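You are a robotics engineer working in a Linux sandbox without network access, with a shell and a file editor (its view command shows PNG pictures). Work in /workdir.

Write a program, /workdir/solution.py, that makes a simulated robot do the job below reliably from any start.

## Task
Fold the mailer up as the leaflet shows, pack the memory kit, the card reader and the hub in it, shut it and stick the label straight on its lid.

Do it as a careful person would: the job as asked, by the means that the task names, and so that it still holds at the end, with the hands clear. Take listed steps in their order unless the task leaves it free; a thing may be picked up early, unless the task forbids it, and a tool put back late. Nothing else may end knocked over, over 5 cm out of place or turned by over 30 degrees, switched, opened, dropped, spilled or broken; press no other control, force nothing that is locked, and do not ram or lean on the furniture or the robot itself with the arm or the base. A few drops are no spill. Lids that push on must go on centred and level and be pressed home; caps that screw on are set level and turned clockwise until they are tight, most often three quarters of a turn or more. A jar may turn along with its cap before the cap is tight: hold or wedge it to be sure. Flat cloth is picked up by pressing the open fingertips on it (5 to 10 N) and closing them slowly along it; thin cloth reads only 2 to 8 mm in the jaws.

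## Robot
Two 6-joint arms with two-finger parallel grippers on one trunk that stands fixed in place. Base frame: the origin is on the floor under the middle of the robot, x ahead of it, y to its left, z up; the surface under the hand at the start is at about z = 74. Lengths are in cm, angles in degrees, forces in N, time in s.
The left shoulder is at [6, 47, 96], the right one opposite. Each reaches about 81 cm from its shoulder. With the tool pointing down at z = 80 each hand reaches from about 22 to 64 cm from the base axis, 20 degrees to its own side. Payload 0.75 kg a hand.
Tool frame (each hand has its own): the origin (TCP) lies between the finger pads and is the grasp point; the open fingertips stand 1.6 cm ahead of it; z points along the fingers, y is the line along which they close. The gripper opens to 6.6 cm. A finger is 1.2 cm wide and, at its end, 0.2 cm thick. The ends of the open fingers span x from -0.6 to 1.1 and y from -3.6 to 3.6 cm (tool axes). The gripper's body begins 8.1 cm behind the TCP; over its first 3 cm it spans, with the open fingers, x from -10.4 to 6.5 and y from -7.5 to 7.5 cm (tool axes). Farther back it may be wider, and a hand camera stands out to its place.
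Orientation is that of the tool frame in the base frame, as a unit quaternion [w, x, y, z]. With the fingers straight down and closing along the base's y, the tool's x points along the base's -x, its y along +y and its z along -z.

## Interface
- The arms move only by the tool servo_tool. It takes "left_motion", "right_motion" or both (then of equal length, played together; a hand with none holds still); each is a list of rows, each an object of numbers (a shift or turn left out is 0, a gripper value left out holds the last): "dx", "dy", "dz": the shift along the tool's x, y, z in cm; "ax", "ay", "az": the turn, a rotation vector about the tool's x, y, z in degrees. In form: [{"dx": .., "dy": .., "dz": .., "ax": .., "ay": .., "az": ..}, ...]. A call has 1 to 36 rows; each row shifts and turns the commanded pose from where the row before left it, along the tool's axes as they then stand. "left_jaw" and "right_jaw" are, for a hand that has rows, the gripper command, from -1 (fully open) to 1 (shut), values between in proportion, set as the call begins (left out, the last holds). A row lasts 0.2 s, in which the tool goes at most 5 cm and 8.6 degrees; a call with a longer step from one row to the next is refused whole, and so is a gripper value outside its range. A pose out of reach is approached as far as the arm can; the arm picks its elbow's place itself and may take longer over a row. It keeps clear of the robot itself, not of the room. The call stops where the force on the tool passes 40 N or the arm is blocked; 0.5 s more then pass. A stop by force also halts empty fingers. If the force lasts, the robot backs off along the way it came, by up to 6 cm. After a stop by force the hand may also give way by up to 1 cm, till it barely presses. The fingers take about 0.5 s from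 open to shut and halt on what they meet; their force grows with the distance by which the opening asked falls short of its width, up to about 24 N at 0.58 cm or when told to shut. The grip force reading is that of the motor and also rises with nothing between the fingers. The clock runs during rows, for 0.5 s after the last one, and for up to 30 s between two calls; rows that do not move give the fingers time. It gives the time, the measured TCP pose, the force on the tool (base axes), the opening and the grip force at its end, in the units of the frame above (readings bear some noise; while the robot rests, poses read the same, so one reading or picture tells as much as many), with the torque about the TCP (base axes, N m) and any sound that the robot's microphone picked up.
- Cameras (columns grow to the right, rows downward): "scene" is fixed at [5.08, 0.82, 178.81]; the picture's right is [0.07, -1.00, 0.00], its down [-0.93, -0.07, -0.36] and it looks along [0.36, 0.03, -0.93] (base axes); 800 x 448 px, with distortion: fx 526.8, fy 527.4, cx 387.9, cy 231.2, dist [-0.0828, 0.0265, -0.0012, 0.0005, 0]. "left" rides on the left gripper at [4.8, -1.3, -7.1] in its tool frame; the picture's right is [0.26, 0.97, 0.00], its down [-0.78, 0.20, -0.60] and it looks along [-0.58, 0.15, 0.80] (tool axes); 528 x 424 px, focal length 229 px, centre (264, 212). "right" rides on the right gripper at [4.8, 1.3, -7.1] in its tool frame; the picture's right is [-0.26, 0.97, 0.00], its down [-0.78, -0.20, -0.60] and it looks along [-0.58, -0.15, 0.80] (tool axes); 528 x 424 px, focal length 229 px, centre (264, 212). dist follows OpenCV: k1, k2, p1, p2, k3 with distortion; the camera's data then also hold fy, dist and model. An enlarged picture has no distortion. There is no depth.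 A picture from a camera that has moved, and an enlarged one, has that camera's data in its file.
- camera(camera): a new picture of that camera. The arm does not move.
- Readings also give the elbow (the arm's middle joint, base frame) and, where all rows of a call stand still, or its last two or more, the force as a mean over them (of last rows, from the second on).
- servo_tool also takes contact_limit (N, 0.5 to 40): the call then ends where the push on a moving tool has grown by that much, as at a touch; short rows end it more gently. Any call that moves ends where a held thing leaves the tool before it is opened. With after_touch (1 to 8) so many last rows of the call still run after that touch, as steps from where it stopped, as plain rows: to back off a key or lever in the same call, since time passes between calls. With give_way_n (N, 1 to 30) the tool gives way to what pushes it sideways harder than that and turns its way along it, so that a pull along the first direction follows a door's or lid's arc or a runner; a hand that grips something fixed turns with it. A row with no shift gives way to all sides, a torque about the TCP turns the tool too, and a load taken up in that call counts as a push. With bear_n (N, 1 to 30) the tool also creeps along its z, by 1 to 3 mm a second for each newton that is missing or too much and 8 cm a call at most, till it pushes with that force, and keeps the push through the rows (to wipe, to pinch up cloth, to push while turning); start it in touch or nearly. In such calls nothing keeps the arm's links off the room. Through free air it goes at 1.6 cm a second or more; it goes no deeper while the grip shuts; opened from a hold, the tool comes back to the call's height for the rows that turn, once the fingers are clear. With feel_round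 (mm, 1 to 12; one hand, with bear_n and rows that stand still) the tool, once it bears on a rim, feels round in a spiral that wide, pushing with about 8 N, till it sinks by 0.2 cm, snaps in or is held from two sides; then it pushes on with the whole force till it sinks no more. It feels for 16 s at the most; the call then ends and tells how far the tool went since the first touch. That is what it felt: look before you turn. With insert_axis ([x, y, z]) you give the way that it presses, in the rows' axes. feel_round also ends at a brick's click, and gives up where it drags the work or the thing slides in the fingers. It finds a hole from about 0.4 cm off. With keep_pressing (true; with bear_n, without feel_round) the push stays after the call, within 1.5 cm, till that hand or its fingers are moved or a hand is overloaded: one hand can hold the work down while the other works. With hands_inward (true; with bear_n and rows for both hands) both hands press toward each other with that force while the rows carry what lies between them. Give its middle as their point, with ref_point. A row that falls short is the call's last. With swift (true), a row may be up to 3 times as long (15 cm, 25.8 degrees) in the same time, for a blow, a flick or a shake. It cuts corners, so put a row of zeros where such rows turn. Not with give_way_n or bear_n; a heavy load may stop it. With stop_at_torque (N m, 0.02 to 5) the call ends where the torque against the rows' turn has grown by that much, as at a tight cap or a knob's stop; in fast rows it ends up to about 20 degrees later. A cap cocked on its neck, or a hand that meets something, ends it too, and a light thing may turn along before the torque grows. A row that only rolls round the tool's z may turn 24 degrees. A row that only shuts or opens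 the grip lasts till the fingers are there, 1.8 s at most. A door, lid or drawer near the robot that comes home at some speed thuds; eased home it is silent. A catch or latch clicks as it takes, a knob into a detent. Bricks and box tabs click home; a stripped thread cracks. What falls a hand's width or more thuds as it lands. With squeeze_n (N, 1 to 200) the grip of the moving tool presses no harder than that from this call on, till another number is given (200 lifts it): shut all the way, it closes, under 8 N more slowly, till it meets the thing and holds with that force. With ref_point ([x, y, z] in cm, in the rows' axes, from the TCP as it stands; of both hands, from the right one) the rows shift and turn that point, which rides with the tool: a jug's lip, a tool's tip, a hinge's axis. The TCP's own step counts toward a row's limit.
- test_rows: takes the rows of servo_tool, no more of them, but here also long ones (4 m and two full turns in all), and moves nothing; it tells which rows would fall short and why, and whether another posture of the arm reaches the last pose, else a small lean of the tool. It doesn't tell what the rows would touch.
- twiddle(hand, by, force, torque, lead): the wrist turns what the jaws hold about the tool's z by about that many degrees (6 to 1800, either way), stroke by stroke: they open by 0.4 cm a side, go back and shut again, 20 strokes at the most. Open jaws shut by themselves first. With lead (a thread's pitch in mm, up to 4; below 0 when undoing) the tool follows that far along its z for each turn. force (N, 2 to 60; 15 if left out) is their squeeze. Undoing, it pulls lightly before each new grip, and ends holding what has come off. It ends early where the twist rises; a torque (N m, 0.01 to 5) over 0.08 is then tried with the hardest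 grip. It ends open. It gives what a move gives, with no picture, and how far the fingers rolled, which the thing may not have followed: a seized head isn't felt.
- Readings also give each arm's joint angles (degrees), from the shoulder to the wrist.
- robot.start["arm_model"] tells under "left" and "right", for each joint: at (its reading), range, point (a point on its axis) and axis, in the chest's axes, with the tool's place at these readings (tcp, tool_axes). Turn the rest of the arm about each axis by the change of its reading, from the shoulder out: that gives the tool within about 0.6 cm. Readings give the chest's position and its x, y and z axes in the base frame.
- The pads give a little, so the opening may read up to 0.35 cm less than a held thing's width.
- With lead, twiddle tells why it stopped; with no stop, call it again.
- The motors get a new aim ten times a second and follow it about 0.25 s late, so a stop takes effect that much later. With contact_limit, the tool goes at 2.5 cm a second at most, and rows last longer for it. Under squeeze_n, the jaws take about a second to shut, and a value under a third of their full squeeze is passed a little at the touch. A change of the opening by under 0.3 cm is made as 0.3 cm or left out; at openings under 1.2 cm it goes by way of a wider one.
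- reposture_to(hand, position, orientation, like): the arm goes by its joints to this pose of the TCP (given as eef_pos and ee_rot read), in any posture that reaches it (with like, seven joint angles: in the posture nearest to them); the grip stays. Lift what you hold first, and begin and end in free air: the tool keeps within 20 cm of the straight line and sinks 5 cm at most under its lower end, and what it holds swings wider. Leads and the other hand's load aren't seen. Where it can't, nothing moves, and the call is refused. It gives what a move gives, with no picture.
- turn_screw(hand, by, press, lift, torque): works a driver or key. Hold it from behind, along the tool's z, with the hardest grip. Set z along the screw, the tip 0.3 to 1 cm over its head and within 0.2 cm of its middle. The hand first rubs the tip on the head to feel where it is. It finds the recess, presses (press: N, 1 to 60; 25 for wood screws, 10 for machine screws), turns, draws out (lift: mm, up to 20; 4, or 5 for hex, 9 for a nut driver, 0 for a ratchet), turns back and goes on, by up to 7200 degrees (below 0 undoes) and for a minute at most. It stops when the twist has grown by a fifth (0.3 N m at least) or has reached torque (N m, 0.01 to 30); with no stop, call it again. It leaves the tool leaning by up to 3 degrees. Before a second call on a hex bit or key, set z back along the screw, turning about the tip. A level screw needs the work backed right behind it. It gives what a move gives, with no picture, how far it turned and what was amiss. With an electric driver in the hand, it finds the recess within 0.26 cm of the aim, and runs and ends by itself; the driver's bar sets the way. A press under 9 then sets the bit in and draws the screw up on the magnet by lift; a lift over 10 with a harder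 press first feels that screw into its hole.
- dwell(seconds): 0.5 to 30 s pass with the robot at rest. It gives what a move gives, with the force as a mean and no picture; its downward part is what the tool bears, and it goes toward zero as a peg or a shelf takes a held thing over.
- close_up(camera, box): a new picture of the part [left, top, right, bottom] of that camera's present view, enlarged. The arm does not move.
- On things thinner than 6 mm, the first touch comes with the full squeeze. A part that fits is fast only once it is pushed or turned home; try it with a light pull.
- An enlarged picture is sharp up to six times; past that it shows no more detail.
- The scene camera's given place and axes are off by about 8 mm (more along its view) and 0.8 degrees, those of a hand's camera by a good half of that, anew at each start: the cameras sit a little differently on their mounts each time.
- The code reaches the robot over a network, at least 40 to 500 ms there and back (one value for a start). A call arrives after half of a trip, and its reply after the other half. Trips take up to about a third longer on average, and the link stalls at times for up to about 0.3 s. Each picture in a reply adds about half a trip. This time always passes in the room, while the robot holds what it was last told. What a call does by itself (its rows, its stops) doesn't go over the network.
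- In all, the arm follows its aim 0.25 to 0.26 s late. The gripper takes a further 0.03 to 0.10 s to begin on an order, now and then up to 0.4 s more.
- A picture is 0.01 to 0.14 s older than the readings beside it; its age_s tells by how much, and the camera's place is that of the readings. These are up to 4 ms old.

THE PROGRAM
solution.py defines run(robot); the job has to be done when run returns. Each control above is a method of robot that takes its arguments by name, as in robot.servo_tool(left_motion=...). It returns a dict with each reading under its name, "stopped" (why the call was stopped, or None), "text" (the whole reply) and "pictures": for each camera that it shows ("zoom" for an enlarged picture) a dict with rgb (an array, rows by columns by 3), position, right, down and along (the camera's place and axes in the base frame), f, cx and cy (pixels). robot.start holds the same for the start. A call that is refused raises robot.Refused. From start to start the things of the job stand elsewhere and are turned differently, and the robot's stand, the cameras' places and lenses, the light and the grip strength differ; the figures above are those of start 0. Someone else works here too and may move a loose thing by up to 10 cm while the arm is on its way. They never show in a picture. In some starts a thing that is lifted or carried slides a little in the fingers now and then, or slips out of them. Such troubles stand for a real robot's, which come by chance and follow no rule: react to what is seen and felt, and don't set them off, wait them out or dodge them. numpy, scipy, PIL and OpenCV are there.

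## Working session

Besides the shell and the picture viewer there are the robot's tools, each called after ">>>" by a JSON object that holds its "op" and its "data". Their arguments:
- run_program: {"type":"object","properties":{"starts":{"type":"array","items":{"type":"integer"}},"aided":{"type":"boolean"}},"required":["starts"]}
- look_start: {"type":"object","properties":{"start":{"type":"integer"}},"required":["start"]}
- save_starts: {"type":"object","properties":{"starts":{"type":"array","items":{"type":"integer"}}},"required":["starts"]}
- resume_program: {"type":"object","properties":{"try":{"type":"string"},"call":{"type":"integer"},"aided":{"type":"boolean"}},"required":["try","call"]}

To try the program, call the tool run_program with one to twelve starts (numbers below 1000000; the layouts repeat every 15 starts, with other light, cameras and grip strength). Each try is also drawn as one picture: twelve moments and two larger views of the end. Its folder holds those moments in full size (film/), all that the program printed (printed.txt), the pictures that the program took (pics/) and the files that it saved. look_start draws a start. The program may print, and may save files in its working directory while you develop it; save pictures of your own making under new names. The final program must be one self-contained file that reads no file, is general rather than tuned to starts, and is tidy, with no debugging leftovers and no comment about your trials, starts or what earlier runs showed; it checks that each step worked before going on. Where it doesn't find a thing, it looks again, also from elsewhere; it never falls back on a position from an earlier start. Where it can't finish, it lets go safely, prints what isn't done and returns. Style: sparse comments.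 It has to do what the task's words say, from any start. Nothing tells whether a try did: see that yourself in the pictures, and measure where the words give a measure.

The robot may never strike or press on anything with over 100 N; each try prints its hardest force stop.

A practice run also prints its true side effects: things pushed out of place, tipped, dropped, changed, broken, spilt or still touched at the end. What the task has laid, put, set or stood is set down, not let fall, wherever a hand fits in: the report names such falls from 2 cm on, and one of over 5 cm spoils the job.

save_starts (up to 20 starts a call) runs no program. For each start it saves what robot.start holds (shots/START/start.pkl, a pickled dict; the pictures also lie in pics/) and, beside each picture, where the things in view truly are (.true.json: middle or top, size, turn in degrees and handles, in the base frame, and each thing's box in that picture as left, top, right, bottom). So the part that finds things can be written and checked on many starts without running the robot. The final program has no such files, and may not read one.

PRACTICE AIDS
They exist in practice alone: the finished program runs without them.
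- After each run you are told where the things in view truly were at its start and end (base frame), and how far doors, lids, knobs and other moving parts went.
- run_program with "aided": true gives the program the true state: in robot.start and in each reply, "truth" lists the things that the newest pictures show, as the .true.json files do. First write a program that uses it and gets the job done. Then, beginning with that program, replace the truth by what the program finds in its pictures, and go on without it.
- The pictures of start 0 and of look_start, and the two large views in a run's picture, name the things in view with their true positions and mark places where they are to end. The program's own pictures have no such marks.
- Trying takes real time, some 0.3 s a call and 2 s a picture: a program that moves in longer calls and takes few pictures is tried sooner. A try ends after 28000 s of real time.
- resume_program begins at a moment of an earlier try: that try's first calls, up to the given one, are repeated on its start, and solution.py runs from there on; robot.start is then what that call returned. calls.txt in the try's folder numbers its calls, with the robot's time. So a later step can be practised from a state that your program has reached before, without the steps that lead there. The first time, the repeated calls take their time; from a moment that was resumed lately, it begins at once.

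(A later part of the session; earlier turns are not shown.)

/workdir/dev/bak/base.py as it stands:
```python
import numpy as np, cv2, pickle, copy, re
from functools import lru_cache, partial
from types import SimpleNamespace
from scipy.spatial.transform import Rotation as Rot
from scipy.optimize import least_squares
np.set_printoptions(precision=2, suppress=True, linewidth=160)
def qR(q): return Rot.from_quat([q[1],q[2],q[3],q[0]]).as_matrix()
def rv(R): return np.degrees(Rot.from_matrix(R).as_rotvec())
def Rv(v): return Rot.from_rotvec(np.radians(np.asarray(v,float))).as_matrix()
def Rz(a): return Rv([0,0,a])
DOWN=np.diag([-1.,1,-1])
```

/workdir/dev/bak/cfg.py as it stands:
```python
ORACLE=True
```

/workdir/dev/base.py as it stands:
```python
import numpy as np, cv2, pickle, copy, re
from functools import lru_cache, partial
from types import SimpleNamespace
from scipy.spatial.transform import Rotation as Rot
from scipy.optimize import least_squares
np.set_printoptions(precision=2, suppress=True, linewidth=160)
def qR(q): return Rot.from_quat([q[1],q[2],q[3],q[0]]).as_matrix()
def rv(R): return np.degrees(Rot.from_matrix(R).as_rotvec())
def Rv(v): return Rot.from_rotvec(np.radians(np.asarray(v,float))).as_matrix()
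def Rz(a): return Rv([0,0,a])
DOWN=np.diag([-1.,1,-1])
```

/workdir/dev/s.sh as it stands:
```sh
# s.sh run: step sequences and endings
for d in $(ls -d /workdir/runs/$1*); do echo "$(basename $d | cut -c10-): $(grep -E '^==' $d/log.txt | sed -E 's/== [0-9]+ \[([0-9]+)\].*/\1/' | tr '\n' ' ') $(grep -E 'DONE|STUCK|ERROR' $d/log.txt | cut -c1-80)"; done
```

>>> {"op": "run_program", "data": {"starts": [45,47,48,51,52,54,56,57,58,59], "aided": true}}

```text
start 45: the program ran to its end; ended at 8 s after 6 calls; force stops 0; side effects: none; picture: runs/081_start45/film.png
truly, at the start (base frame, cm): mailer middle [33.1, 8.8, 74.1], turned -71.0 degrees; memory kit middle [41.6, 40.1, 75.2], turned 67.0 degrees; mailer inside top [33.4, 8.9, 74.3], turned -71.0 degrees; card reader middle [48.6, 37.1, 75.2], turned 67.0 degrees; hub middle [55.6, 34.1, 75.2], turned 67.0 degrees; label middle [46.3, -39.5, 81.5], turned -59.0 degrees; mailer left back ear middle [37.5, 22.3, 74.1], turned to 0.0 degrees (shut 90.0, open 0.0); mailer left lid wing middle [45.9, 24.3, 74.1], turned to 0.0 degrees (shut 90.0, open 0.0); mailer right front ear middle [28.6, -4.7, 74.1], turned to -0.0 degrees (shut 90.0, open 0.0); order tray middle [48.6, 37.1, 74.4], turned 67.0 degrees; mailer right outer wall middle [37.1, -3.1, 74.1], turned to -0.0 degrees (shut 90.0, open 0.0); mailer left inner wall middle [26.8, 27.5, 74.1], turned to 0.0 degrees (shut 90.0, open 0.0); mailer left wall top middle [27.9, 24.1, 74.1], turned to 0.0 degrees (shut 90.0, open 0.0); mailer front wall middle [24.9, 6.1, 74.1], turned to 0.0 degrees (shut 90.0, open 0.0); mailer right wall top middle [38.2, -6.5, 74.1], turned to 0.0 degrees (shut 90.0, open 0.0); mailer left outer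 wall middle [29.0, 20.8, 74.1], turned to -0.0 degrees (shut 90.0, open 0.0)
truly, at the end (base frame, cm): mailer middle [33.1, 8.8, 74.1], turned -71.0 degrees; memory kit middle [41.6, 40.1, 75.2], turned 67.0 degrees; mailer inside top [33.4, 8.9, 74.3], turned -71.0 degrees; card reader middle [48.6, 37.1, 75.2], turned 67.0 degrees; hub middle [55.6, 34.1, 75.2], turned 67.0 degrees; label middle [46.3, -39.5, 81.5], turned -59.0 degrees; mailer left inner wall middle [26.8, 27.5, 74.1], turned to 0.0 degrees (shut 90.0, open 0.0); mailer left wall top middle [27.9, 24.1, 74.1], turned to 0.0 degrees (shut 90.0, open 0.0); mailer left back ear middle [37.5, 22.3, 74.1], turned to 0.0 degrees (shut 90.0, open 0.0); mailer left outer wall middle [29.0, 20.8, 74.1], turned to -0.0 degrees (shut 90.0, open 0.0); label feeder middle [50.0, -37.3, 77.7], turned -59.0 degrees; mailer left lid wing middle [45.9, 24.3, 74.1], turned to 0.0 degrees (shut 90.0, open 0.0); order tray middle [48.6, 37.1, 74.4], turned 67.0 degrees; mailer right inner wall middle [39.3, -9.9, 74.1], turned to 0.0 degrees (shut 90.0, open 0.0); mailer left front ear middle [21.4, 16.9, 74.1], turned to -0.0 degrees (shut 90.0, open 0.0); mailer right wall top middle [38.2, -6.5, 74.1], turned to 0.0 degrees (shut 90.0, open 0.0)
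truly, parts that move: mailer left back ear turns from 90 (shut) to 0 (open) degrees: 0 at the start, 0 to 0 on the way, 0 at the end; mailer left lid wing turns from 90 (shut) to 0 (open) degrees: 0 at the start, 0 to 0 on the way, 0 at the end; mailer right front ear turns from 90 (shut) to 0 (open) degrees: -0 at the start, -0 to -0 on the way, -0 at the end; mailer right outer wall turns from 90 (shut) to 0 (open) degrees: -0 at the start, -0 to -0 on the way, -0 at the end; mailer left inner wall turns from 90 (shut) to 0 (open) degrees: 0 at the start, 0 to 0 on the way, 0 at the end; mailer left wall top turns from 90 (shut) to 0 (open) degrees: 0 at the start, 0 to 0 on the way, 0 at the end; mailer front wall turns from 90 (shut) to 0 (open) degrees: 0 at the start, 0 to 0 on the way, 0 at the end; mailer right wall top turns from 90 (shut) to 0 (open) degrees: 0 at the start, 0 to 0 on the way, 0 at the end

start 47: the program ran to its end; ended at 1374 s after 840 calls; force stops 1, the hardest at 40 N; side effects: none; picture: runs/081_start47/film.png
truly, at the start (base frame, cm): mailer middle [32.4, 0.1, 74.1], turned -95.0 degrees; memory kit middle [29.2, 39.7, 75.2], turned 102.0 degrees; mailer inside top [32.8, 0.1, 74.3], turned -95.0 degrees; card reader middle [36.6, 41.2, 75.2], turned 102.0 degrees; hub middle [44.1, 42.7, 75.2], turned 102.0 degrees; label middle [35.8, -39.3, 81.5], turned -52.0 degrees; mailer left inner wall middle [34.0, 19.8, 74.1], turned to 0.0 degrees (shut 90.0, open 0.0); mailer left wall top middle [33.7, 16.3, 74.1], turned to 0.0 degrees (shut 90.0, open 0.0); order tray middle [36.6, 41.2, 74.4], turned 102.0 degrees; mailer left outer wall middle [33.4, 12.7, 74.1], turned to -0.0 degrees (shut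 90.0, open 0.0); mailer front wall middle [23.8, 0.8, 74.1], turned to 0.0 degrees (shut 90.0, open 0.0); mailer left back ear middle [41.8, 10.8, 74.1], turned to 0.0 degrees (shut 90.0, open 0.0); mailer left front ear middle [24.8, 12.1, 74.1], turned to -0.0 degrees (shut 90.0, open 0.0); mailer right front ear middle [23.0, -10.5, 74.1], turned to -0.0 degrees (shut 90.0, open 0.0); mailer back wall middle [41.1, -0.6, 74.1], turned to -0.0 degrees (shut 90.0, open 0.0); mailer right outer wall middle [31.4, -12.4, 74.1], turned to -0.0 degrees (shut 90.0, open 0.0)
truly, at the end (base frame, cm): mailer middle [40.1, -2.4, 74.1], turned -88.0 degrees; label middle [40.5, -3.3, 80.6], turned -88.0 degrees; mailer right wall top middle [40.4, -11.5, 80.6], turned to 93.9 degrees (shut 90.0, open 0.0); mailer left wall top middle [39.9, 6.6, 80.6], turned to 93.7 degrees (shut 90.0, open 0.0); mailer right outer wall middle [40.4, -11.8, 77.4], turned to 89.6 degrees (shut 90.0, open 0.0); mailer left outer wall middle [39.9, 6.9, 77.4], turned to 89.6 degrees (shut 90.0, open 0.0); mailer right lid wing middle [40.5, -10.7, 78.0], turned to 89.1 degrees (shut 90.0, open 0.0); mailer right front ear middle [37.4, -11.5, 77.3], turned to 89.5 degrees (shut 90.0, open 0.0); mailer left lid wing middle [40.1, 5.8, 78.0], turned to 90.3 degrees (shut 90.0, open 0.0); mailer right inner wall middle [40.4, -11.1, 77.4], turned to 85.4 degrees (shut 90.0, open 0.0); mailer left inner wall middle [39.9, 6.2, 77.4], turned to 85.7 degrees (shut 90.0, open 0.0); mailer left back ear middle [42.8, 6.7, 77.2], turned to 89.5 degrees (shut 90.0, open 0.0); mailer lid middle [40.2, -2.4, 80.4], turned to 91.5 degrees (shut 90.0, open 0.0); label feeder middle [39.1, -36.6, 77.7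], turned -52.0 degrees; mailer front wall middle [34.7, -2.6, 77.4], turned to 89.4 degrees (shut 90.0, open 0.0); mailer tuck flap middle [35.0, -2.6, 77.3], turned to 88.1 degrees (shut 90.0, open 0.0)
truly, parts that move: mailer left inner wall turns from 90 (shut) to 0 (open) degrees: 0 at the start, 0 to 106.9 on the way, 85.7 at the end; mailer left wall top turns from 90 (shut) to 0 (open) degrees: 0 at the start, -0.2 to 94.9 on the way, 93.7 at the end; mailer left outer wall turns from 90 (shut) to 0 (open) degrees: -0 at the start, -0 to 91 on the way, 89.6 at the end; mailer front wall turns from 90 (shut) to 0 (open) degrees: 0 at the start, 0 to 138.3 on the way, 89.4 at the end; mailer left back ear turns from 90 (shut) to 0 (open) degrees: 0 at the start, -77.5 to 165.3 on the way, 89.5 at the end; mailer left front ear turns from 90 (shut) to 0 (open) degrees: -0 at the start, -6.9 to 167.4 on the way, 89.5 at the end; mailer right front ear turns from 90 (shut) to 0 (open) degrees: -0 at the start, -6.9 to 172 on the way, 89.5 at the end; mailer back wall turns from 90 (shut) to 0 (open) degrees: -0 at the start, -0 to 114.7 on the way, 91 at the end

start 48: the program ran to its end; ended at 1308 s after 822 calls; force stops 2, the hardest at 40 N; side effects: none; picture: runs/081_start48/film.png
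truly, at the start (base frame, cm): mailer middle [35.4, 11.3, 74.1], turned -87.0 degrees; memory kit middle [45.4, 42.0, 75.2], turned 82.0 degrees; mailer inside top [35.8, 11.3, 74.3], turned -87.0 degrees; card reader middle [52.9, 40.9, 75.2], turned 82.0 degrees; hub middle [60.5, 39.9, 75.2], turned 82.0 degrees; label middle [32.9, -32.3, 81.5], turned -95.0 degrees; mailer right front ear middle [27.4, -0.4, 74.1], turned to -0.0 degrees (shut 90.0, open 0.0); mailer right outer wall middle [35.9, -1.3, 74.1], turned to -0.0 degrees (shut 90.0, open 0.0); mailer right wall top middle [36.1, -4.8, 74.1], turned to 0.0 degrees (shut 90.0, open 0.0); mailer front wall middle [26.7, 10.9, 74.1], turned to 0.0 degrees (shut 90.0, open 0.0); mailer right inner wall middle [36.2, -8.4, 74.1], turned to 0.0 degrees (shut 90.0, open 0.0); mailer right back ear middle [44.4, 0.3, 74.1], turned to 0.0 degrees (shut 90.0, open 0.0); mailer back wall middle [44.0, 11.7, 74.1], turned to -0.0 degrees (shut 90.0, open 0.0); mailer left inner wall middle [34.5, 31.0, 74.1], turned to 0.0 degrees (shut 90.0, open 0.0); mailer left wall top middle [34.6, 27.5, 74.1], turned to 0.0 degrees (shut 90.0, open 0.0); mailer left front ear middle [26.3, 22.3, 74.1], turned to -0.0 degrees (shut 90.0, open 0.0)
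truly, at the end (base frame, cm): mailer middle [34.9, -1.6, 74.1], turned -104.0 degrees; label middle [34.6, -2.0, 80.6], turned -103.0 degrees; mailer left wall top middle [37.0, 7.2, 80.7], turned to 82.6 degrees (shut 90.0, open 0.0); mailer right wall top middle [32.8, -10.3, 80.6], turned to 94.7 degrees (shut 90.0, open 0.0); mailer left outer wall middle [37.1, 7.5, 77.4], turned to 89.6 degrees (shut 90.0, open 0.0); mailer left lid wing middle [36.9, 6.4, 78.0], turned to 90.2 degrees (shut 90.0, open 0.0); mailer right outer wall middle [32.7, -10.6, 77.4], turned to 89.6 degrees (shut 90.0, open 0.0); mailer left inner wall middle [36.9, 6.8, 77.5], turned to 96.7 degrees (shut 90.0, open 0.0); mailer right lid wing middle [33.1, -9.6, 78.0], turned to 89.1 degrees (shut 90.0, open 0.0); mailer right inner wall middle [32.8, -10.0, 77.4], turned to 84.7 degrees (shut 90.0, open 0.0); mailer lid middle [34.9, -1.6, 80.4], turned to 91.5 degrees (shut 90.0, open 0.0); label feeder middle [37.1, -32.7, 77.7], turned -95.0 degrees; mailer front wall middle [29.6, -0.3, 77.4], turned to 89.4 degrees (shut 90.0, open 0.0); mailer back wall middle [40.1, -2.8, 77.4], turned to 91.0 degrees (shut 90.0, open 0.0); order tray middle [52.9, 40.9, 74.4], turned 82.0 degrees; mailer leaflet middle [77.5, 5.0, 87.3], turned -85.0 degrees
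truly, parts that move: mailer right front ear turns from 90 (shut) to 0 (open) degrees: -0 at the start, -21.3 to 166.3 on the way, 89.5 at the end; mailer right outer wall turns from 90 (shut) to 0 (open) degrees: -0 at the start, -0.6 to 90.4 on the way, 89.6 at the end; mailer right wall top turns from 90 (shut) to 0 (open) degrees: 0 at the start, -0.2 to 98.2 on the way, 94.7 at the end; mailer front wall turns from 90 (shut) to 0 (open) degrees: 0 at the start, 0 to 144.3 on the way, 89.4 at the end; mailer right inner wall turns from 90 (shut) to 0 (open) degrees: 0 at the start, 0 to 100.5 on the way, 84.7 at the end; mailer right back ear turns from 90 (shut) to 0 (open) degrees: 0 at the start, -41.1 to 162.4 on the way, 89.5 at the end; mailer back wall turns from 90 (shut) to 0 (open) degrees: -0 at the start, -0 to 109.8 on the way, 91 at the end; mailer left inner wall turns from 90 (shut) to 0 (open) degrees: 0 at the start, 0 to 105.6 on the way, 96.7 at the end

start 51: the program ran to its end; ended at 1184 s after 748 calls; force stops 0; side effects: none; picture: runs/081_start51/film.png
truly, at the start (base frame, cm): mailer middle [32.5, 14.2, 74.1], turned -88.0 degrees; memory kit middle [53.7, 45.1, 75.2], turned -117.0 degrees; mailer inside top [32.9, 14.2, 74.3], turned -88.0 degrees; card reader middle [47.0, 48.5, 75.2], turned -117.0 degrees; hub middle [40.2, 52.0, 75.2], turned -117.0 degrees; label middle [34.1, -28.1, 81.5], turned -103.0 degrees; mailer right front ear middle [24.5, 2.5, 74.1], turned to -0.0 degrees (shut 90.0, open 0.0); mailer right outer wall middle [33.0, 1.6, 74.1], turned to -0.0 degrees (shut 90.0, open 0.0); mailer right wall top middle [33.2, -2.0, 74.1], turned to 0.0 degrees (shut 90.0, open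 0.0); mailer right inner wall middle [33.3, -5.5, 74.1], turned to 0.0 degrees (shut 90.0, open 0.0); mailer front wall middle [23.9, 13.8, 74.1], turned to 0.0 degrees (shut 90.0, open 0.0); mailer right back ear middle [41.5, 3.2, 74.1], turned to 0.0 degrees (shut 90.0, open 0.0); mailer back wall middle [41.2, 14.5, 74.1], turned to -0.0 degrees (shut 90.0, open 0.0); mailer right lid wing middle [50.1, 4.3, 74.1], turned to 0.0 degrees (shut 90.0, open 0.0); mailer left front ear middle [23.6, 25.2, 74.1], turned to -0.0 degrees (shut 90.0, open 0.0); mailer left outer wall middle [32.0, 26.8, 74.1], turned to -0.0 degrees (shut 90.0, open 0.0)
truly, at the end (base frame, cm): mailer middle [31.4, 7.7, 74.1], turned -95.0 degrees; label middle [31.6, 7.0, 80.6], turned -95.0 degrees; mailer right wall top middle [30.6, -1.3, 80.6], turned to 94.0 degrees (shut 90.0, open 0.0); mailer left wall top middle [32.1, 16.7, 80.6], turned to 93.7 degrees (shut 90.0, open 0.0); mailer right outer wall middle [30.6, -1.6, 77.4], turned to 89.6 degrees (shut 90.0, open 0.0); mailer left outer wall middle [32.1, 17.1, 77.4], turned to 89.6 degrees (shut 90.0, open 0.0); mailer right lid wing middle [30.8, -0.5, 78.0], turned to 89.9 degrees (shut 90.0, open 0.0); mailer left lid wing middle [32.2, 15.9, 78.0], turned to 89.5 degrees (shut 90.0, open 0.0); mailer right inner wall middle [30.6, -0.9, 77.4], turned to 85.4 degrees (shut 90.0, open 0.0); mailer left inner wall middle [32.1, 16.3, 77.4], turned to 85.7 degrees (shut 90.0, open 0.0); mailer lid middle [31.4, 7.7, 80.4], turned to 91.5 degrees (shut 90.0, open 0.0); mailer front wall middle [25.9, 8.2, 77.4], turned to 89.4 degrees (shut 90.0, open 0.0); mailer back wall middle [36.7, 7.3, 77.4], turned to 91.0 degrees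 (shut 90.0, open 0.0); label feeder middle [38.3, -29.0, 77.7], turned -103.0 degrees; order tray middle [47.0, 48.5, 74.4], turned -117.0 degrees
truly, parts that move: mailer right front ear turns from 90 (shut) to 0 (open) degrees: -0 at the start, -12.4 to 166.8 on the way, 89.5 at the end; mailer right outer wall turns from 90 (shut) to 0 (open) degrees: -0 at the start, -0 to 90.4 on the way, 89.6 at the end; mailer right wall top turns from 90 (shut) to 0 (open) degrees: 0 at the start, -0.4 to 98.4 on the way, 94 at the end; mailer right inner wall turns from 90 (shut) to 0 (open) degrees: 0 at the start, 0 to 101.2 on the way, 85.4 at the end; mailer front wall turns from 90 (shut) to 0 (open) degrees: 0 at the start, 0 to 141 on the way, 89.4 at the end; mailer right back ear turns from 90 (shut) to 0 (open) degrees: 0 at the start, -46.9 to 162.6 on the way, 89.5 at the end; mailer back wall turns from 90 (shut) to 0 (open) degrees: -0 at the start, -0 to 108.3 on the way, 91 at the end; mailer right lid wing turns from 90 (shut) to 0 (open) degrees: 0 at the start, 0 to 172 on the way, 89.9 at the end

start 52: the program ran to its end; ended at 1374 s after 921 calls; force stops 7, the hardest at 41 N; side effects: none; picture: runs/081_start52/film.png
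truly, at the start (base frame, cm): mailer middle [36.1, 14.9, 74.1], turned -90.0 degrees; memory kit middle [53.7, 51.6, 75.2], turned 0.0 degrees; mailer inside top [36.5, 14.9, 74.3], turned -90.0 degrees; card reader middle [53.7, 44.0, 75.2], turned 0.0 degrees; hub middle [53.7, 36.4, 75.2], turned 0.0 degrees; label middle [38.8, -26.5, 81.5], turned -66.0 degrees; mailer left inner wall middle [36.1, 34.6, 74.1], turned to 0.0 degrees (shut 90.0, open 0.0); mailer left wall top middle [36.1, 31.1, 74.1], turned to 0.0 degrees (shut 90.0, open 0.0); mailer left outer wall middle [36.1, 27.5, 74.1], turned to -0.0 degrees (shut 90.0, open 0.0); mailer left front ear middle [27.6, 26.3, 74.1], turned to -0.0 degrees (shut 90.0, open 0.0); mailer right front ear middle [27.6, 3.5, 74.1], turned to -0.0 degrees (shut 90.0, open 0.0); mailer right wall top middle [36.1, -1.3, 74.1], turned to 0.0 degrees (shut 90.0, open 0.0); mailer right outer wall middle [36.1, 2.3, 74.1], turned to -0.0 degrees (shut 90.0, open 0.0); mailer right inner wall middle [36.1, -4.8, 74.1], turned to 0.0 degrees (shut 90.0, open 0.0); mailer left back ear middle [44.6, 26.3, 74.1], turned to 0.0 degrees (shut 90.0, open 0.0); mailer front wall middle [27.4, 14.9, 74.1], turned to 0.0 degrees (shut 90.0, open 0.0)
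truly, at the end (base frame, cm): mailer middle [41.0, 3.1, 79.5], turned -101.0 degrees; label middle [38.8, -26.5, 81.5], turned -66.0 degrees; mailer right back ear middle [36.3, -5.1, 82.5], turned to 89.5 degrees (shut 90.0, open 0.0); mailer left outer wall middle [39.6, 12.9, 79.6], turned to 89.6 degrees (shut 90.0, open 0.0); mailer left inner wall middle [39.5, 12.2, 79.6], turned to 86.1 degrees (shut 90.0, open 0.0); mailer left wall top middle [36.4, 13.2, 79.6], turned to 93.3 degrees (shut 90.0, open 0.0); mailer right outer wall middle [36.0, -5.4, 79.6], turned to 89.6 degrees (shut 90.0, open 0.0); mailer right wall top middle [32.9, -4.5, 79.6], turned to 93.7 degrees (shut 90.0, open 0.0); mailer back wall middle [37.8, 3.7, 84.9], turned to 90.8 degrees (shut 90.0, open 0.0); label feeder middle [42.7, -24.7, 77.7], turned -66.0 degrees; mailer lid middle [34.8, 4.3, 79.7], turned to 91.3 degrees (shut 90.0, open 0.0); mailer front wall middle [37.8, 3.8, 74.1], turned to 89.6 degrees (shut 90.0, open 0.0); order tray middle [53.7, 44.0, 74.4], turned 0.0 degrees; mailer leaflet middle [77.4, 12.3, 87.3], turned -83.0 degrees
truly, parts that move: mailer left inner wall turns from 90 (shut) to 0 (open) degrees: 0 at the start, -0.1 to 103.6 on the way, 86.1 at the end; mailer left wall top turns from 90 (shut) to 0 (open) degrees: 0 at the start, -1 to 97.6 on the way, 93.3 at the end; mailer left outer wall turns from 90 (shut) to 0 (open) degrees: -0 at the start, -0 to 90.7 on the way, 89.6 at the end; mailer left front ear turns from 90 (shut) to 0 (open) degrees: -0 at the start, -18.9 to 165.7 on the way, 89.5 at the end; mailer right front ear turns from 90 (shut) to 0 (open) degrees: -0 at the start, -18.9 to 171.3 on the way, 89.6 at the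 end; mailer right wall top turns from 90 (shut) to 0 (open) degrees: 0 at the start, 0 to 98.3 on the way, 93.7 at the end; mailer right outer wall turns from 90 (shut) to 0 (open) degrees: -0 at the start, -0.5 to 90.4 on the way, 89.6 at the end; mailer right inner wall turns from 90 (shut) to 0 (open) degrees: 0 at the start, 0 to 105.2 on the way, 85.6 at the end

start 54: the program ran to its end; ended at 1518 s after 991 calls; force stops 0; side effects: post mailer is still touched; picture: runs/081_start54/film.png
truly, at the start (base frame, cm): mailer middle [37.5, 1.9, 74.1], turned -61.0 degrees; memory kit middle [53.1, 40.0, 75.2], turned -151.0 degrees; mailer inside top [37.9, 2.1, 74.3], turned -61.0 degrees; card reader middle [49.4, 46.7, 75.2], turned -151.0 degrees; hub middle [45.7, 53.3, 75.2], turned -151.0 degrees; label middle [40.6, -34.0, 81.5], turned -92.0 degrees; mailer front wall middle [30.0, -2.3, 74.1], turned to 0.0 degrees (shut 90.0, open 0.0); mailer right front ear middle [35.6, -12.2, 74.1], turned to -0.0 degrees (shut 90.0, open 0.0); mailer right outer wall middle [43.6, -9.1, 74.1], turned to -0.0 degrees (shut 90.0, open 0.0); mailer back wall middle [45.1, 6.1, 74.1], turned to -0.0 degrees (shut 90.0, open 0.0); mailer left front ear middle [24.6, 7.8, 74.1], turned to -0.0 degrees (shut 90.0, open 0.0); mailer left outer wall middle [31.5, 12.9, 74.1], turned to -0.0 degrees (shut 90.0, open 0.0); mailer right wall top middle [45.4, -12.3, 74.1], turned to 0.0 degrees (shut 90.0, open 0.0); mailer right back ear middle [50.5, -4.0, 74.1], turned to 0.0 degrees (shut 90.0, open 0.0); mailer left back ear middle [39.5, 16.0, 74.1], turned to 0.0 degrees (shut 90.0, open 0.0); mailer left wall top middle [29.7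, 16.1, 74.1], turned to 0.0 degrees (shut 90.0, open 0.0)
truly, at the end (base frame, cm): mailer middle [30.7, 3.2, 74.1], turned -95.0 degrees; memory kit middle [53.1, 40.0, 75.2], turned -151.0 degrees; mailer inside top [31.1, 3.2, 74.3], turned -95.0 degrees; card reader middle [49.4, 46.7, 75.2], turned -151.0 degrees; hub middle [45.7, 53.3, 75.2], turned -151.0 degrees; label middle [40.6, -34.0, 81.5], turned -92.0 degrees; mailer front wall middle [24.7, 3.8, 77.3], turned to 78.5 degrees (shut 90.0, open 0.0); mailer left front ear middle [27.9, 12.5, 77.7], turned to 89.4 degrees (shut 90.0, open 0.0); mailer left back ear middle [34.5, 11.9, 77.3], turned to 88.0 degrees (shut 90.0, open 0.0); mailer back wall middle [36.1, 2.7, 77.4], turned to 90.2 degrees (shut 90.0, open 0.0); mailer left outer wall middle [31.8, 14.5, 76.7], turned to 51.7 degrees (shut 90.0, open 0.0); mailer left inner wall middle [31.7, 13.4, 80.8], turned to 71.2 degrees (shut 90.0, open 0.0); mailer right lid wing middle [38.2, -8.2, 84.8], turned to 0.1 degrees (shut 90.0, open 0.0); mailer left wall top middle [32.0, 16.5, 79.6], turned to 41.5 degrees (shut 90.0, open 0.0); mailer right front ear middle [26.2, -5.4, 77.7], turned to 90.1 degrees (shut 90.0, open 0.0); mailer right back ear middle [32.8, -6.2, 77.3], turned to 85.4 degrees (shut 90.0, open 0.0)
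truly, parts that move: mailer front wall turns from 90 (shut) to 0 (open) degrees: 0 at the start, 0 to 141.7 on the way, 78.5 at the end; mailer right front ear turns from 90 (shut) to 0 (open) degrees: -0 at the start, -14 to 172 on the way, 90.1 at the end; mailer right outer wall turns from 90 (shut) to 0 (open) degrees: -0 at the start, -0 to 0.5 on the way, 0.2 at the end; mailer back wall turns from 90 (shut) to 0 (open) degrees: -0 at the start, -0 to 113.1 on the way, 90.2 at the end; mailer left front ear turns from 90 (shut) to 0 (open) degrees: -0 at the start, -14 to 164.8 on the way, 89.4 at the end; mailer left outer wall turns from 90 (shut) to 0 (open) degrees: -0 at the start, -0 to 90.4 on the way, 51.7 at the end; mailer right wall top turns from 90 (shut) to 0 (open) degrees: 0 at the start, 0 to 0.1 on the way, 0 at the end; mailer right back ear turns from 90 (shut) to 0 (open) degrees: 0 at the start, -52.7 to 158 on the way, 85.4 at the end

start 56: the program ran to its end; ended at 1191 s after 715 calls; force stops 0; side effects: none; picture: runs/081_start56/film.png
truly, at the start (base frame, cm): mailer middle [38.1, -1.3, 74.1], turned -87.0 degrees; memory kit middle [49.5, 37.5, 75.2], turned 132.0 degrees; mailer inside top [38.5, -1.3, 74.3], turned -87.0 degrees; card reader middle [55.2, 42.5, 75.2], turned 132.0 degrees; hub middle [60.9, 47.5, 75.2], turned 132.0 degrees; label middle [47.0, -33.7, 81.5], turned -108.0 degrees; mailer front wall middle [29.5, -1.7, 74.1], turned to 0.0 degrees (shut 90.0, open 0.0); mailer right front ear middle [30.2, -13.1, 74.1], turned to -0.0 degrees (shut 90.0, open 0.0); mailer right outer wall middle [38.7, -13.9, 74.1], turned to -0.0 degrees (shut 90.0, open 0.0); mailer left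 front ear middle [29.1, 9.6, 74.1], turned to -0.0 degrees (shut 90.0, open 0.0); mailer right wall top middle [38.9, -17.5, 74.1], turned to 0.0 degrees (shut 90.0, open 0.0); mailer right inner wall middle [39.1, -21.0, 74.1], turned to 0.0 degrees (shut 90.0, open 0.0); mailer back wall middle [46.8, -0.9, 74.1], turned to -0.0 degrees (shut 90.0, open 0.0); mailer left outer wall middle [37.5, 11.3, 74.1], turned to -0.0 degrees (shut 90.0, open 0.0); mailer right back ear middle [47.2, -12.3, 74.1], turned to 0.0 degrees (shut 90.0, open 0.0); mailer left wall top middle [37.3, 14.9, 74.1], turned to 0.0 degrees (shut 90.0, open 0.0)
truly, at the end (base frame, cm): mailer middle [35.5, 2.8, 74.1], turned -92.0 degrees; label middle [36.0, 2.1, 80.6], turned -92.0 degrees; mailer right wall top middle [35.2, -6.2, 80.6], turned to 94.6 degrees (shut 90.0, open 0.0); mailer left wall top middle [35.9, 11.8, 80.6], turned to 93.8 degrees (shut 90.0, open 0.0); mailer right outer wall middle [35.2, -6.5, 77.4], turned to 89.6 degrees (shut 90.0, open 0.0); mailer left outer wall middle [35.9, 12.1, 77.4], turned to 89.6 degrees (shut 90.0, open 0.0); mailer right lid wing middle [35.4, -5.4, 78.0], turned to 88.9 degrees (shut 90.0, open 0.0); mailer left lid wing middle [36.0, 11.0, 78.0], turned to 90.0 degrees (shut 90.0, open 0.0); mailer right inner wall middle [35.2, -5.8, 77.4], turned to 84.9 degrees (shut 90.0, open 0.0); mailer left inner wall middle [35.9, 11.4, 77.4], turned to 85.6 degrees (shut 90.0, open 0.0); mailer lid middle [35.6, 2.8, 80.4], turned to 91.5 degrees (shut 90.0, open 0.0); mailer front wall middle [30.1, 3.0, 77.4], turned to 89.4 degrees (shut 90.0, open 0.0); mailer tuck flap middle [30.4, 3.0, 77.3], turned to 88.1 degrees (shut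 90.0, open 0.0); mailer back wall middle [40.9, 2.6, 77.4], turned to 91.0 degrees (shut 90.0, open 0.0); label feeder middle [51.1, -35.0, 77.7], turned -108.0 degrees; order tray middle [55.2, 42.5, 74.4], turned 132.0 degrees
truly, parts that move: mailer front wall turns from 90 (shut) to 0 (open) degrees: 0 at the start, 0 to 140.5 on the way, 89.4 at the end; mailer right front ear turns from 90 (shut) to 0 (open) degrees: -0 at the start, -11.4 to 172 on the way, 89.5 at the end; mailer right outer wall turns from 90 (shut) to 0 (open) degrees: -0 at the start, -0 to 90 on the way, 89.6 at the end; mailer left front ear turns from 90 (shut) to 0 (open) degrees: -0 at the start, -11.4 to 165.2 on the way, 89.5 at the end; mailer right wall top turns from 90 (shut) to 0 (open) degrees: 0 at the start, 0 to 98.3 on the way, 94.6 at the end; mailer right inner wall turns from 90 (shut) to 0 (open) degrees: 0 at the start, -0.1 to 97.5 on the way, 84.9 at the end; mailer back wall turns from 90 (shut) to 0 (open) degrees: -0 at the start, -0 to 109.2 on the way, 91 at the end; mailer left outer wall turns from 90 (shut) to 0 (open) degrees: -0 at the start, -0.3 to 90.4 on the way, 89.6 at the end

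start 57: the program ran to its end; ended at 7 s after 6 calls; force stops 0; side effects: none; picture: runs/081_start57/film.png
truly, at the start (base frame, cm): mailer middle [38.7, 5.8, 74.1], turned -56.0 degrees; memory kit middle [45.8, 43.3, 75.2], turned -101.0 degrees; mailer inside top [39.1, 6.0, 74.3], turned -56.0 degrees; card reader middle [38.3, 44.7, 75.2], turned -101.0 degrees; hub middle [30.9, 46.2, 75.2], turned -101.0 degrees; label middle [45.8, -33.6, 81.5], turned -78.0 degrees; mailer front wall middle [31.6, 0.9, 74.1], turned to 0.0 degrees (shut 90.0, open 0.0); mailer left front ear middle [25.3, 10.4, 74.1], turned to -0.0 degrees (shut 90.0, open 0.0); mailer right front ear middle [38.1, -8.4, 74.1], turned to -0.0 degrees (shut 90.0, open 0.0); order tray middle [38.3, 44.7, 74.4], turned -101.0 degrees; mailer left inner wall middle [27.6, 22.1, 74.1], turned to 0.0 degrees (shut 90.0, open 0.0); mailer left back ear middle [39.3, 20.0, 74.1], turned to 0.0 degrees (shut 90.0, open 0.0); mailer left wall top middle [29.6, 19.2, 74.1], turned to 0.0 degrees (shut 90.0, open 0.0); mailer left lid wing middle [46.9, 24.2, 74.1], turned to 0.0 degrees (shut 90.0, open 0.0); mailer left outer wall middle [31.6, 16.2, 74.1], turned to -0.0 degrees (shut 90.0, open 0.0); mailer right outer wall middle [45.8, -4.6, 74.1], turned to -0.0 degrees (shut 90.0, open 0.0)
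truly, at the end (base frame, cm): mailer middle [38.7, 5.8, 74.1], turned -56.0 degrees; memory kit middle [45.8, 43.3, 75.2], turned -101.0 degrees; mailer inside top [39.1, 6.0, 74.3], turned -56.0 degrees; card reader middle [38.3, 44.7, 75.2], turned -101.0 degrees; hub middle [30.9, 46.2, 75.2], turned -101.0 degrees; label middle [45.8, -33.6, 81.5], turned -78.0 degrees; order tray middle [38.3, 44.7, 74.4], turned -101.0 degrees; mailer left inner wall middle [27.6, 22.1, 74.1], turned to 0.0 degrees (shut 90.0, open 0.0); mailer left wall top middle [29.6, 19.2, 74.1], turned to 0.0 degrees (shut 90.0, open 0.0); label feeder middle [50.0, -32.7, 77.7], turned -78.0 degrees; mailer left back ear middle [39.3, 20.0, 74.1], turned to 0.0 degrees (shut 90.0, open 0.0); mailer left outer wall middle [31.6, 16.2, 74.1], turned to -0.0 degrees (shut 90.0, open 0.0); mailer left lid wing middle [46.9, 24.2, 74.1], turned to 0.0 degrees (shut 90.0, open 0.0); mailer right front ear middle [38.1, -8.4, 74.1], turned to -0.0 degrees (shut 90.0, open 0.0); mailer right inner wall middle [49.8, -10.5, 74.1], turned to 0.0 degrees (shut 90.0, open 0.0); mailer left front ear middle [25.3, 10.4, 74.1], turned to -0.0 degrees (shut 90.0, open 0.0)
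truly, parts that move: mailer front wall turns from 90 (shut) to 0 (open) degrees: 0 at the start, 0 to 0 on the way, 0 at the end; mailer left front ear turns from 90 (shut) to 0 (open) degrees: -0 at the start, -0 to -0 on the way, -0 at the end; mailer right front ear turns from 90 (shut) to 0 (open) degrees: -0 at the start, -0 to -0 on the way, -0 at the end; mailer left inner wall turns from 90 (shut) to 0 (open) degrees: 0 at the start, 0 to 0 on the way, 0 at the end; mailer left back ear turns from 90 (shut) to 0 (open) degrees: 0 at the start, 0 to 0 on the way, 0 at the end; mailer left wall top turns from 90 (shut) to 0 (open) degrees: 0 at the start, 0 to 0 on the way, 0 at the end; mailer left lid wing turns from 90 (shut) to 0 (open) degrees: 0 at the start, 0 to 0 on the way, 0 at the end; mailer left outer wall turns from 90 (shut) to 0 (open) degrees: -0 at the start, -0 to -0 on the way, -0 at the end

start 58: the program ran to its end; ended at 91 s after 84 calls; force stops 0; side effects: none; picture: runs/081_start58/film.png
truly, at the start (base frame, cm): mailer middle [41.7, 14.4, 74.1], turned -57.0 degrees; memory kit middle [61.6, 52.7, 75.2], turned -75.0 degrees; mailer inside top [42.0, 14.6, 74.3], turned -57.0 degrees; card reader middle [54.3, 50.7, 75.2], turned -75.0 degrees; hub middle [46.9, 48.8, 75.2], turned -75.0 degrees; label middle [39.1, -28.4, 81.5], turned -52.0 degrees; mailer front wall middle [34.5, 9.7, 74.1], turned to 0.0 degrees (shut 90.0, open 0.0); mailer right front ear middle [40.8, 0.2, 74.1], turned to -0.0 degrees (shut 90.0, open 0.0); mailer left front ear middle [28.3, 19.3, 74.1], turned to -0.0 degrees (shut 90.0, open 0.0); mailer right outer wall middle [48.6, 3.9, 74.1], turned to -0.0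 degrees (shut 90.0, open 0.0); mailer right wall top middle [50.5, 0.9, 74.1], turned to 0.0 degrees (shut 90.0, open 0.0); mailer left outer wall middle [34.8, 25.0, 74.1], turned to -0.0 degrees (shut 90.0, open 0.0); mailer right inner wall middle [52.5, -2.1, 74.1], turned to 0.0 degrees (shut 90.0, open 0.0); mailer left wall top middle [32.9, 28.0, 74.1], turned to 0.0 degrees (shut 90.0, open 0.0); mailer back wall middle [49.0, 19.1, 74.1], turned to -0.0 degrees (shut 90.0, open 0.0); mailer right back ear middle [55.0, 9.5, 74.1], turned to 0.0 degrees (shut 90.0, open 0.0)
truly, at the end (base frame, cm): mailer middle [41.7, 14.4, 74.1], turned -57.0 degrees; memory kit middle [61.6, 52.7, 75.2], turned -75.0 degrees; mailer inside top [42.0, 14.6, 74.3], turned -57.0 degrees; card reader middle [54.3, 50.7, 75.2], turned -75.0 degrees; hub middle [46.9, 48.8, 75.2], turned -75.0 degrees; label middle [39.1, -28.4, 81.5], turned -52.0 degrees; mailer left outer wall middle [34.8, 25.0, 74.1], turned to -0.0 degrees (shut 90.0, open 0.0); mailer left wall top middle [32.9, 28.0, 74.1], turned to 0.0 degrees (shut 90.0, open 0.0); mailer left inner wall middle [30.9, 30.9, 74.1], turned to 0.0 degrees (shut 90.0, open 0.0); mailer left front ear middle [28.3, 19.3, 74.1], turned to -0.0 degrees (shut 90.0, open 0.0); mailer right front ear middle [40.8, 0.2, 74.1], turned to -0.0 degrees (shut 90.0, open 0.0); mailer left back ear middle [42.6, 28.6, 74.1], turned to 0.0 degrees (shut 90.0, open 0.0); mailer front wall middle [34.5, 9.7, 74.1], turned to 0.0 degrees (shut 90.0, open 0.0); label feeder middle [42.5, -25.8, 77.7], turned -52.0 degrees; mailer back wall middle [49.0, 19.1, 74.1], turned to -0.0 degrees (shut 90.0, open 0.0); mailer right outer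 wall middle [48.6, 3.9, 74.1], turned to -0.0 degrees (shut 90.0, open 0.0)
truly, parts that move: mailer front wall turns from 90 (shut) to 0 (open) degrees: 0 at the start, 0 to 0 on the way, 0 at the end; mailer right front ear turns from 90 (shut) to 0 (open) degrees: -0 at the start, -0 to -0 on the way, -0 at the end; mailer left front ear turns from 90 (shut) to 0 (open) degrees: -0 at the start, -0 to -0 on the way, -0 at the end; mailer right outer wall turns from 90 (shut) to 0 (open) degrees: -0 at the start, -0 to -0 on the way, -0 at the end; mailer right wall top turns from 90 (shut) to 0 (open) degrees: 0 at the start, 0 to 0 on the way, 0 at the end; mailer left outer wall turns from 90 (shut) to 0 (open) degrees: -0 at the start, -0 to -0 on the way, -0 at the end; mailer right inner wall turns from 90 (shut) to 0 (open) degrees: 0 at the start, 0 to 0 on the way, 0 at the end; mailer left wall top turns from 90 (shut) to 0 (open) degrees: 0 at the start, 0 to 0 on the way, 0 at the end

start 59: the program ran to its end; ended at 1804 s after 1001 calls; force stops 0; side effects: post mailer is still touched; picture: runs/081_start59/film.png
truly, at the start (base frame, cm): mailer middle [33.7, -0.5, 74.1], turned -118.0 degrees; memory kit middle [39.8, 47.2, 75.2], turned 44.0 degrees; mailer inside top [34.1, -0.7, 74.3], turned -118.0 degrees; card reader middle [45.1, 41.7, 75.2], turned 44.0 degrees; hub middle [50.3, 36.2, 75.2], turned 44.0 degrees; label middle [43.1, -30.3, 81.5], turned -96.0 degrees; mailer front wall middle [26.1, 3.5, 74.1], turned to 0.0 degrees (shut 90.0, open 0.0); mailer right front ear middle [20.9, -6.7, 74.1], turned to -0.0 degrees (shut 90.0, open 0.0); mailer right outer wall middle [27.9, -11.7,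 74.1], turned to -0.0 degrees (shut 90.0, open 0.0); mailer right wall top middle [26.2, -14.9, 74.1], turned to 0.0 degrees (shut 90.0, open 0.0); mailer back wall middle [41.4, -4.5, 74.1], turned to -0.0 degrees (shut 90.0, open 0.0); mailer right back ear middle [36.0, -14.5, 74.1], turned to 0.0 degrees (shut 90.0, open 0.0); mailer right inner wall middle [24.6, -18.0, 74.1], turned to 0.0 degrees (shut 90.0, open 0.0); mailer left front ear middle [31.4, 13.5, 74.1], turned to -0.0 degrees (shut 90.0, open 0.0); mailer left outer wall middle [39.5, 10.7, 74.1], turned to -0.0 degrees (shut 90.0, open 0.0); mailer left back ear middle [46.5, 5.7, 74.1], turned to 0.0 degrees (shut 90.0, open 0.0)
truly, at the end (base frame, cm): mailer middle [35.2, 5.5, 74.1], turned -92.0 degrees; memory kit middle [39.8, 47.2, 75.2], turned 44.0 degrees; mailer inside top [35.6, 5.5, 74.3], turned -92.0 degrees; card reader middle [45.1, 41.7, 75.2], turned 44.0 degrees; hub middle [50.3, 36.2, 75.2], turned 44.0 degrees; label middle [43.1, -30.3, 81.5], turned -96.0 degrees; mailer front wall middle [29.1, 5.7, 77.3], turned to 76.8 degrees (shut 90.0, open 0.0); mailer left front ear middle [31.8, 14.6, 77.7], turned to 91.3 degrees (shut 90.0, open 0.0); mailer left back ear middle [38.5, 14.3, 77.2], turned to 89.8 degrees (shut 90.0, open 0.0); mailer back wall middle [40.5, 5.2, 77.4], turned to 90.9 degrees (shut 90.0, open 0.0); mailer left outer wall middle [35.7, 16.8, 76.7], turned to 51.1 degrees (shut 90.0, open 0.0); mailer left inner wall middle [35.6, 15.8, 80.8], turned to 74.0 degrees (shut 90.0, open 0.0); mailer right lid wing middle [43.2, -5.5, 84.8], turned to -1.1 degrees (shut 90.0, open 0.0); mailer left wall top middle [35.8, 18.9, 79.6], turned to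 38.2 degrees (shut 90.0, open 0.0); mailer right front ear middle [31.0, -3.3, 77.7], turned to 90.9 degrees (shut 90.0, open 0.0); mailer right back ear middle [37.8, -3.7, 77.2], turned to 89.2 degrees (shut 90.0, open 0.0)
truly, parts that move: mailer front wall turns from 90 (shut) to 0 (open) degrees: 0 at the start, 0 to 144.7 on the way, 76.8 at the end; mailer right front ear turns from 90 (shut) to 0 (open) degrees: -0 at the start, -17 to 164.8 on the way, 90.9 at the end; mailer right outer wall turns from 90 (shut) to 0 (open) degrees: -0 at the start, -0 to 0.8 on the way, 0.1 at the end; mailer right wall top turns from 90 (shut) to 0 (open) degrees: 0 at the start, 0 to 0 on the way, -0 at the end; mailer back wall turns from 90 (shut) to 0 (open) degrees: -0 at the start, -0 to 116.3 on the way, 90.9 at the end; mailer right back ear turns from 90 (shut) to 0 (open) degrees: 0 at the start, -78.1 to 161.5 on the way, 89.2 at the end; mailer right inner wall turns from 90 (shut) to 0 (open) degrees: 0 at the start, 0 to 0 on the way, -0 at the end; mailer left front ear turns from 90 (shut) to 0 (open) degrees: -0 at the start, -17 to 171.2 on the way, 91.3 at the end
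```

```bash
cd /workdir/dev; ls; wc -l *.py; cat mk.sh; cat cfg.py; sh s.sh 081
```

```text
bak
base.py
cfg.py
data.py
dbg.py
dry.py
e1.py
e10.py
e11.py
e12.py
e13.py
e14.py
e15.py
e16.py
e17.py
e18.py
e19.py
e2.py
e20.py
e21.py
e22.py
e23.py
e3.py
e4.py
e5.py
e6.py
e7.py
e8.py
e9.py
ex.py
ex_066.py
fold.py
job.py
job_042.py
job_066.py
kin.py
l.sh
last.sh
lay.py
lay2.py
lf.sh
load.py
ls.sh
match.py
mk.sh
model.py
model_066.py
mont.py
mot.py
mot_066.py
place.py
plan.py
q.sh
rect.py
s.sh
steps.py
tplan.py
tslab.py
tv.sh
tvis.py
v1.py
v2.py
v3.py
v4.py
v5.py
v6.py
v7.py
v8.py
vis.py
vis_066.py
    11 base.py
     1 cfg.py
    36 data.py
    12 dbg.py
    46 dry.py
    31 e1.py
    18 e10.py
    11 e11.py
     3 e12.py
     7 e13.py
     8 e14.py
     8 e15.py
     9 e16.py
     7 e17.py
     7 e18.py
     3 e19.py
    19 e2.py
     3 e20.py
     9 e21.py
     5 e22.py
    13 e23.py
    13 e3.py
    14 e4.py
    18 e5.py
    24 e6.py
     2 e7.py
    26 e8.py
    26 e9.py
   117 ex.py
    61 ex_066.py
   244 fold.py
   220 job.py
   176 job_042.py
   237 job_066.py
    37 kin.py
    24 lay.py
     8 lay2.py
     3 load.py
    29 match.py
    43 model.py
    49 model_066.py
    13 mont.py
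   110 mot.py
   112 mot_066.py
    45 place.py
    24 plan.py
    10 rect.py
    25 steps.py
    16 tplan.py
    14 tslab.py
    15 tvis.py
     8 v1.py
    17 v2.py
     7 v3.py
     7 v4.py
    25 v5.py
     7 v6.py
    19 v7.py
    10 v8.py
   207 vis.py
   130 vis_066.py
  2459 total
cd /workdir/dev; cat base.py kin.py model.py vis.py match.py mot.py fold.py place.py job.py steps.py ex.py $@ > ../solution.py
ORACLE=False
45:  STUCK the mailer is not to be seen
47: 0 0 0 1 1 2 3 4 5 6 7 7 7 8 8 8 9 10 11 12 13 14 15 15 16  DONE t1373
48: 0 0 1 1 2 3 4 5 6 7 6 7 7 8 8 8 9 10 11 12 13 14 15 15 16  DONE t1307
51: 0 0 1 1 2 3 4 5 6 7 7 7 8 8 8 9 10 11 12 13 14 15 16  DONE t1184
52: 0 0 1 1 2 3 4 5 6 7 7 7 8 8 8 9 10 11 12 13 14 15 15 15 15 15  STUCK shutting the lid did not work
54: 0 0 1 1 2 3 4 5 6 7 6 7 6 7 6 7 6 7 6 7 6 7 6 7 6 7 6  STUCK locking the left side wall did not work
56: 0 0 0 1 1 2 3 4 5 6 7 7 7 8 8 8 9 10 11 12 13 14 15 16  DONE t1190
57:  STUCK the mailer is not to be seen
58:  STUCK the hands do not see the mailer well enough
59: 0 0 0 1 1 2 3 4 5 6 7 6 7 6 7 6 7 6 7 6 7 6 7 6 7 6 7 6  STUCK locking the left side wall did not work
```

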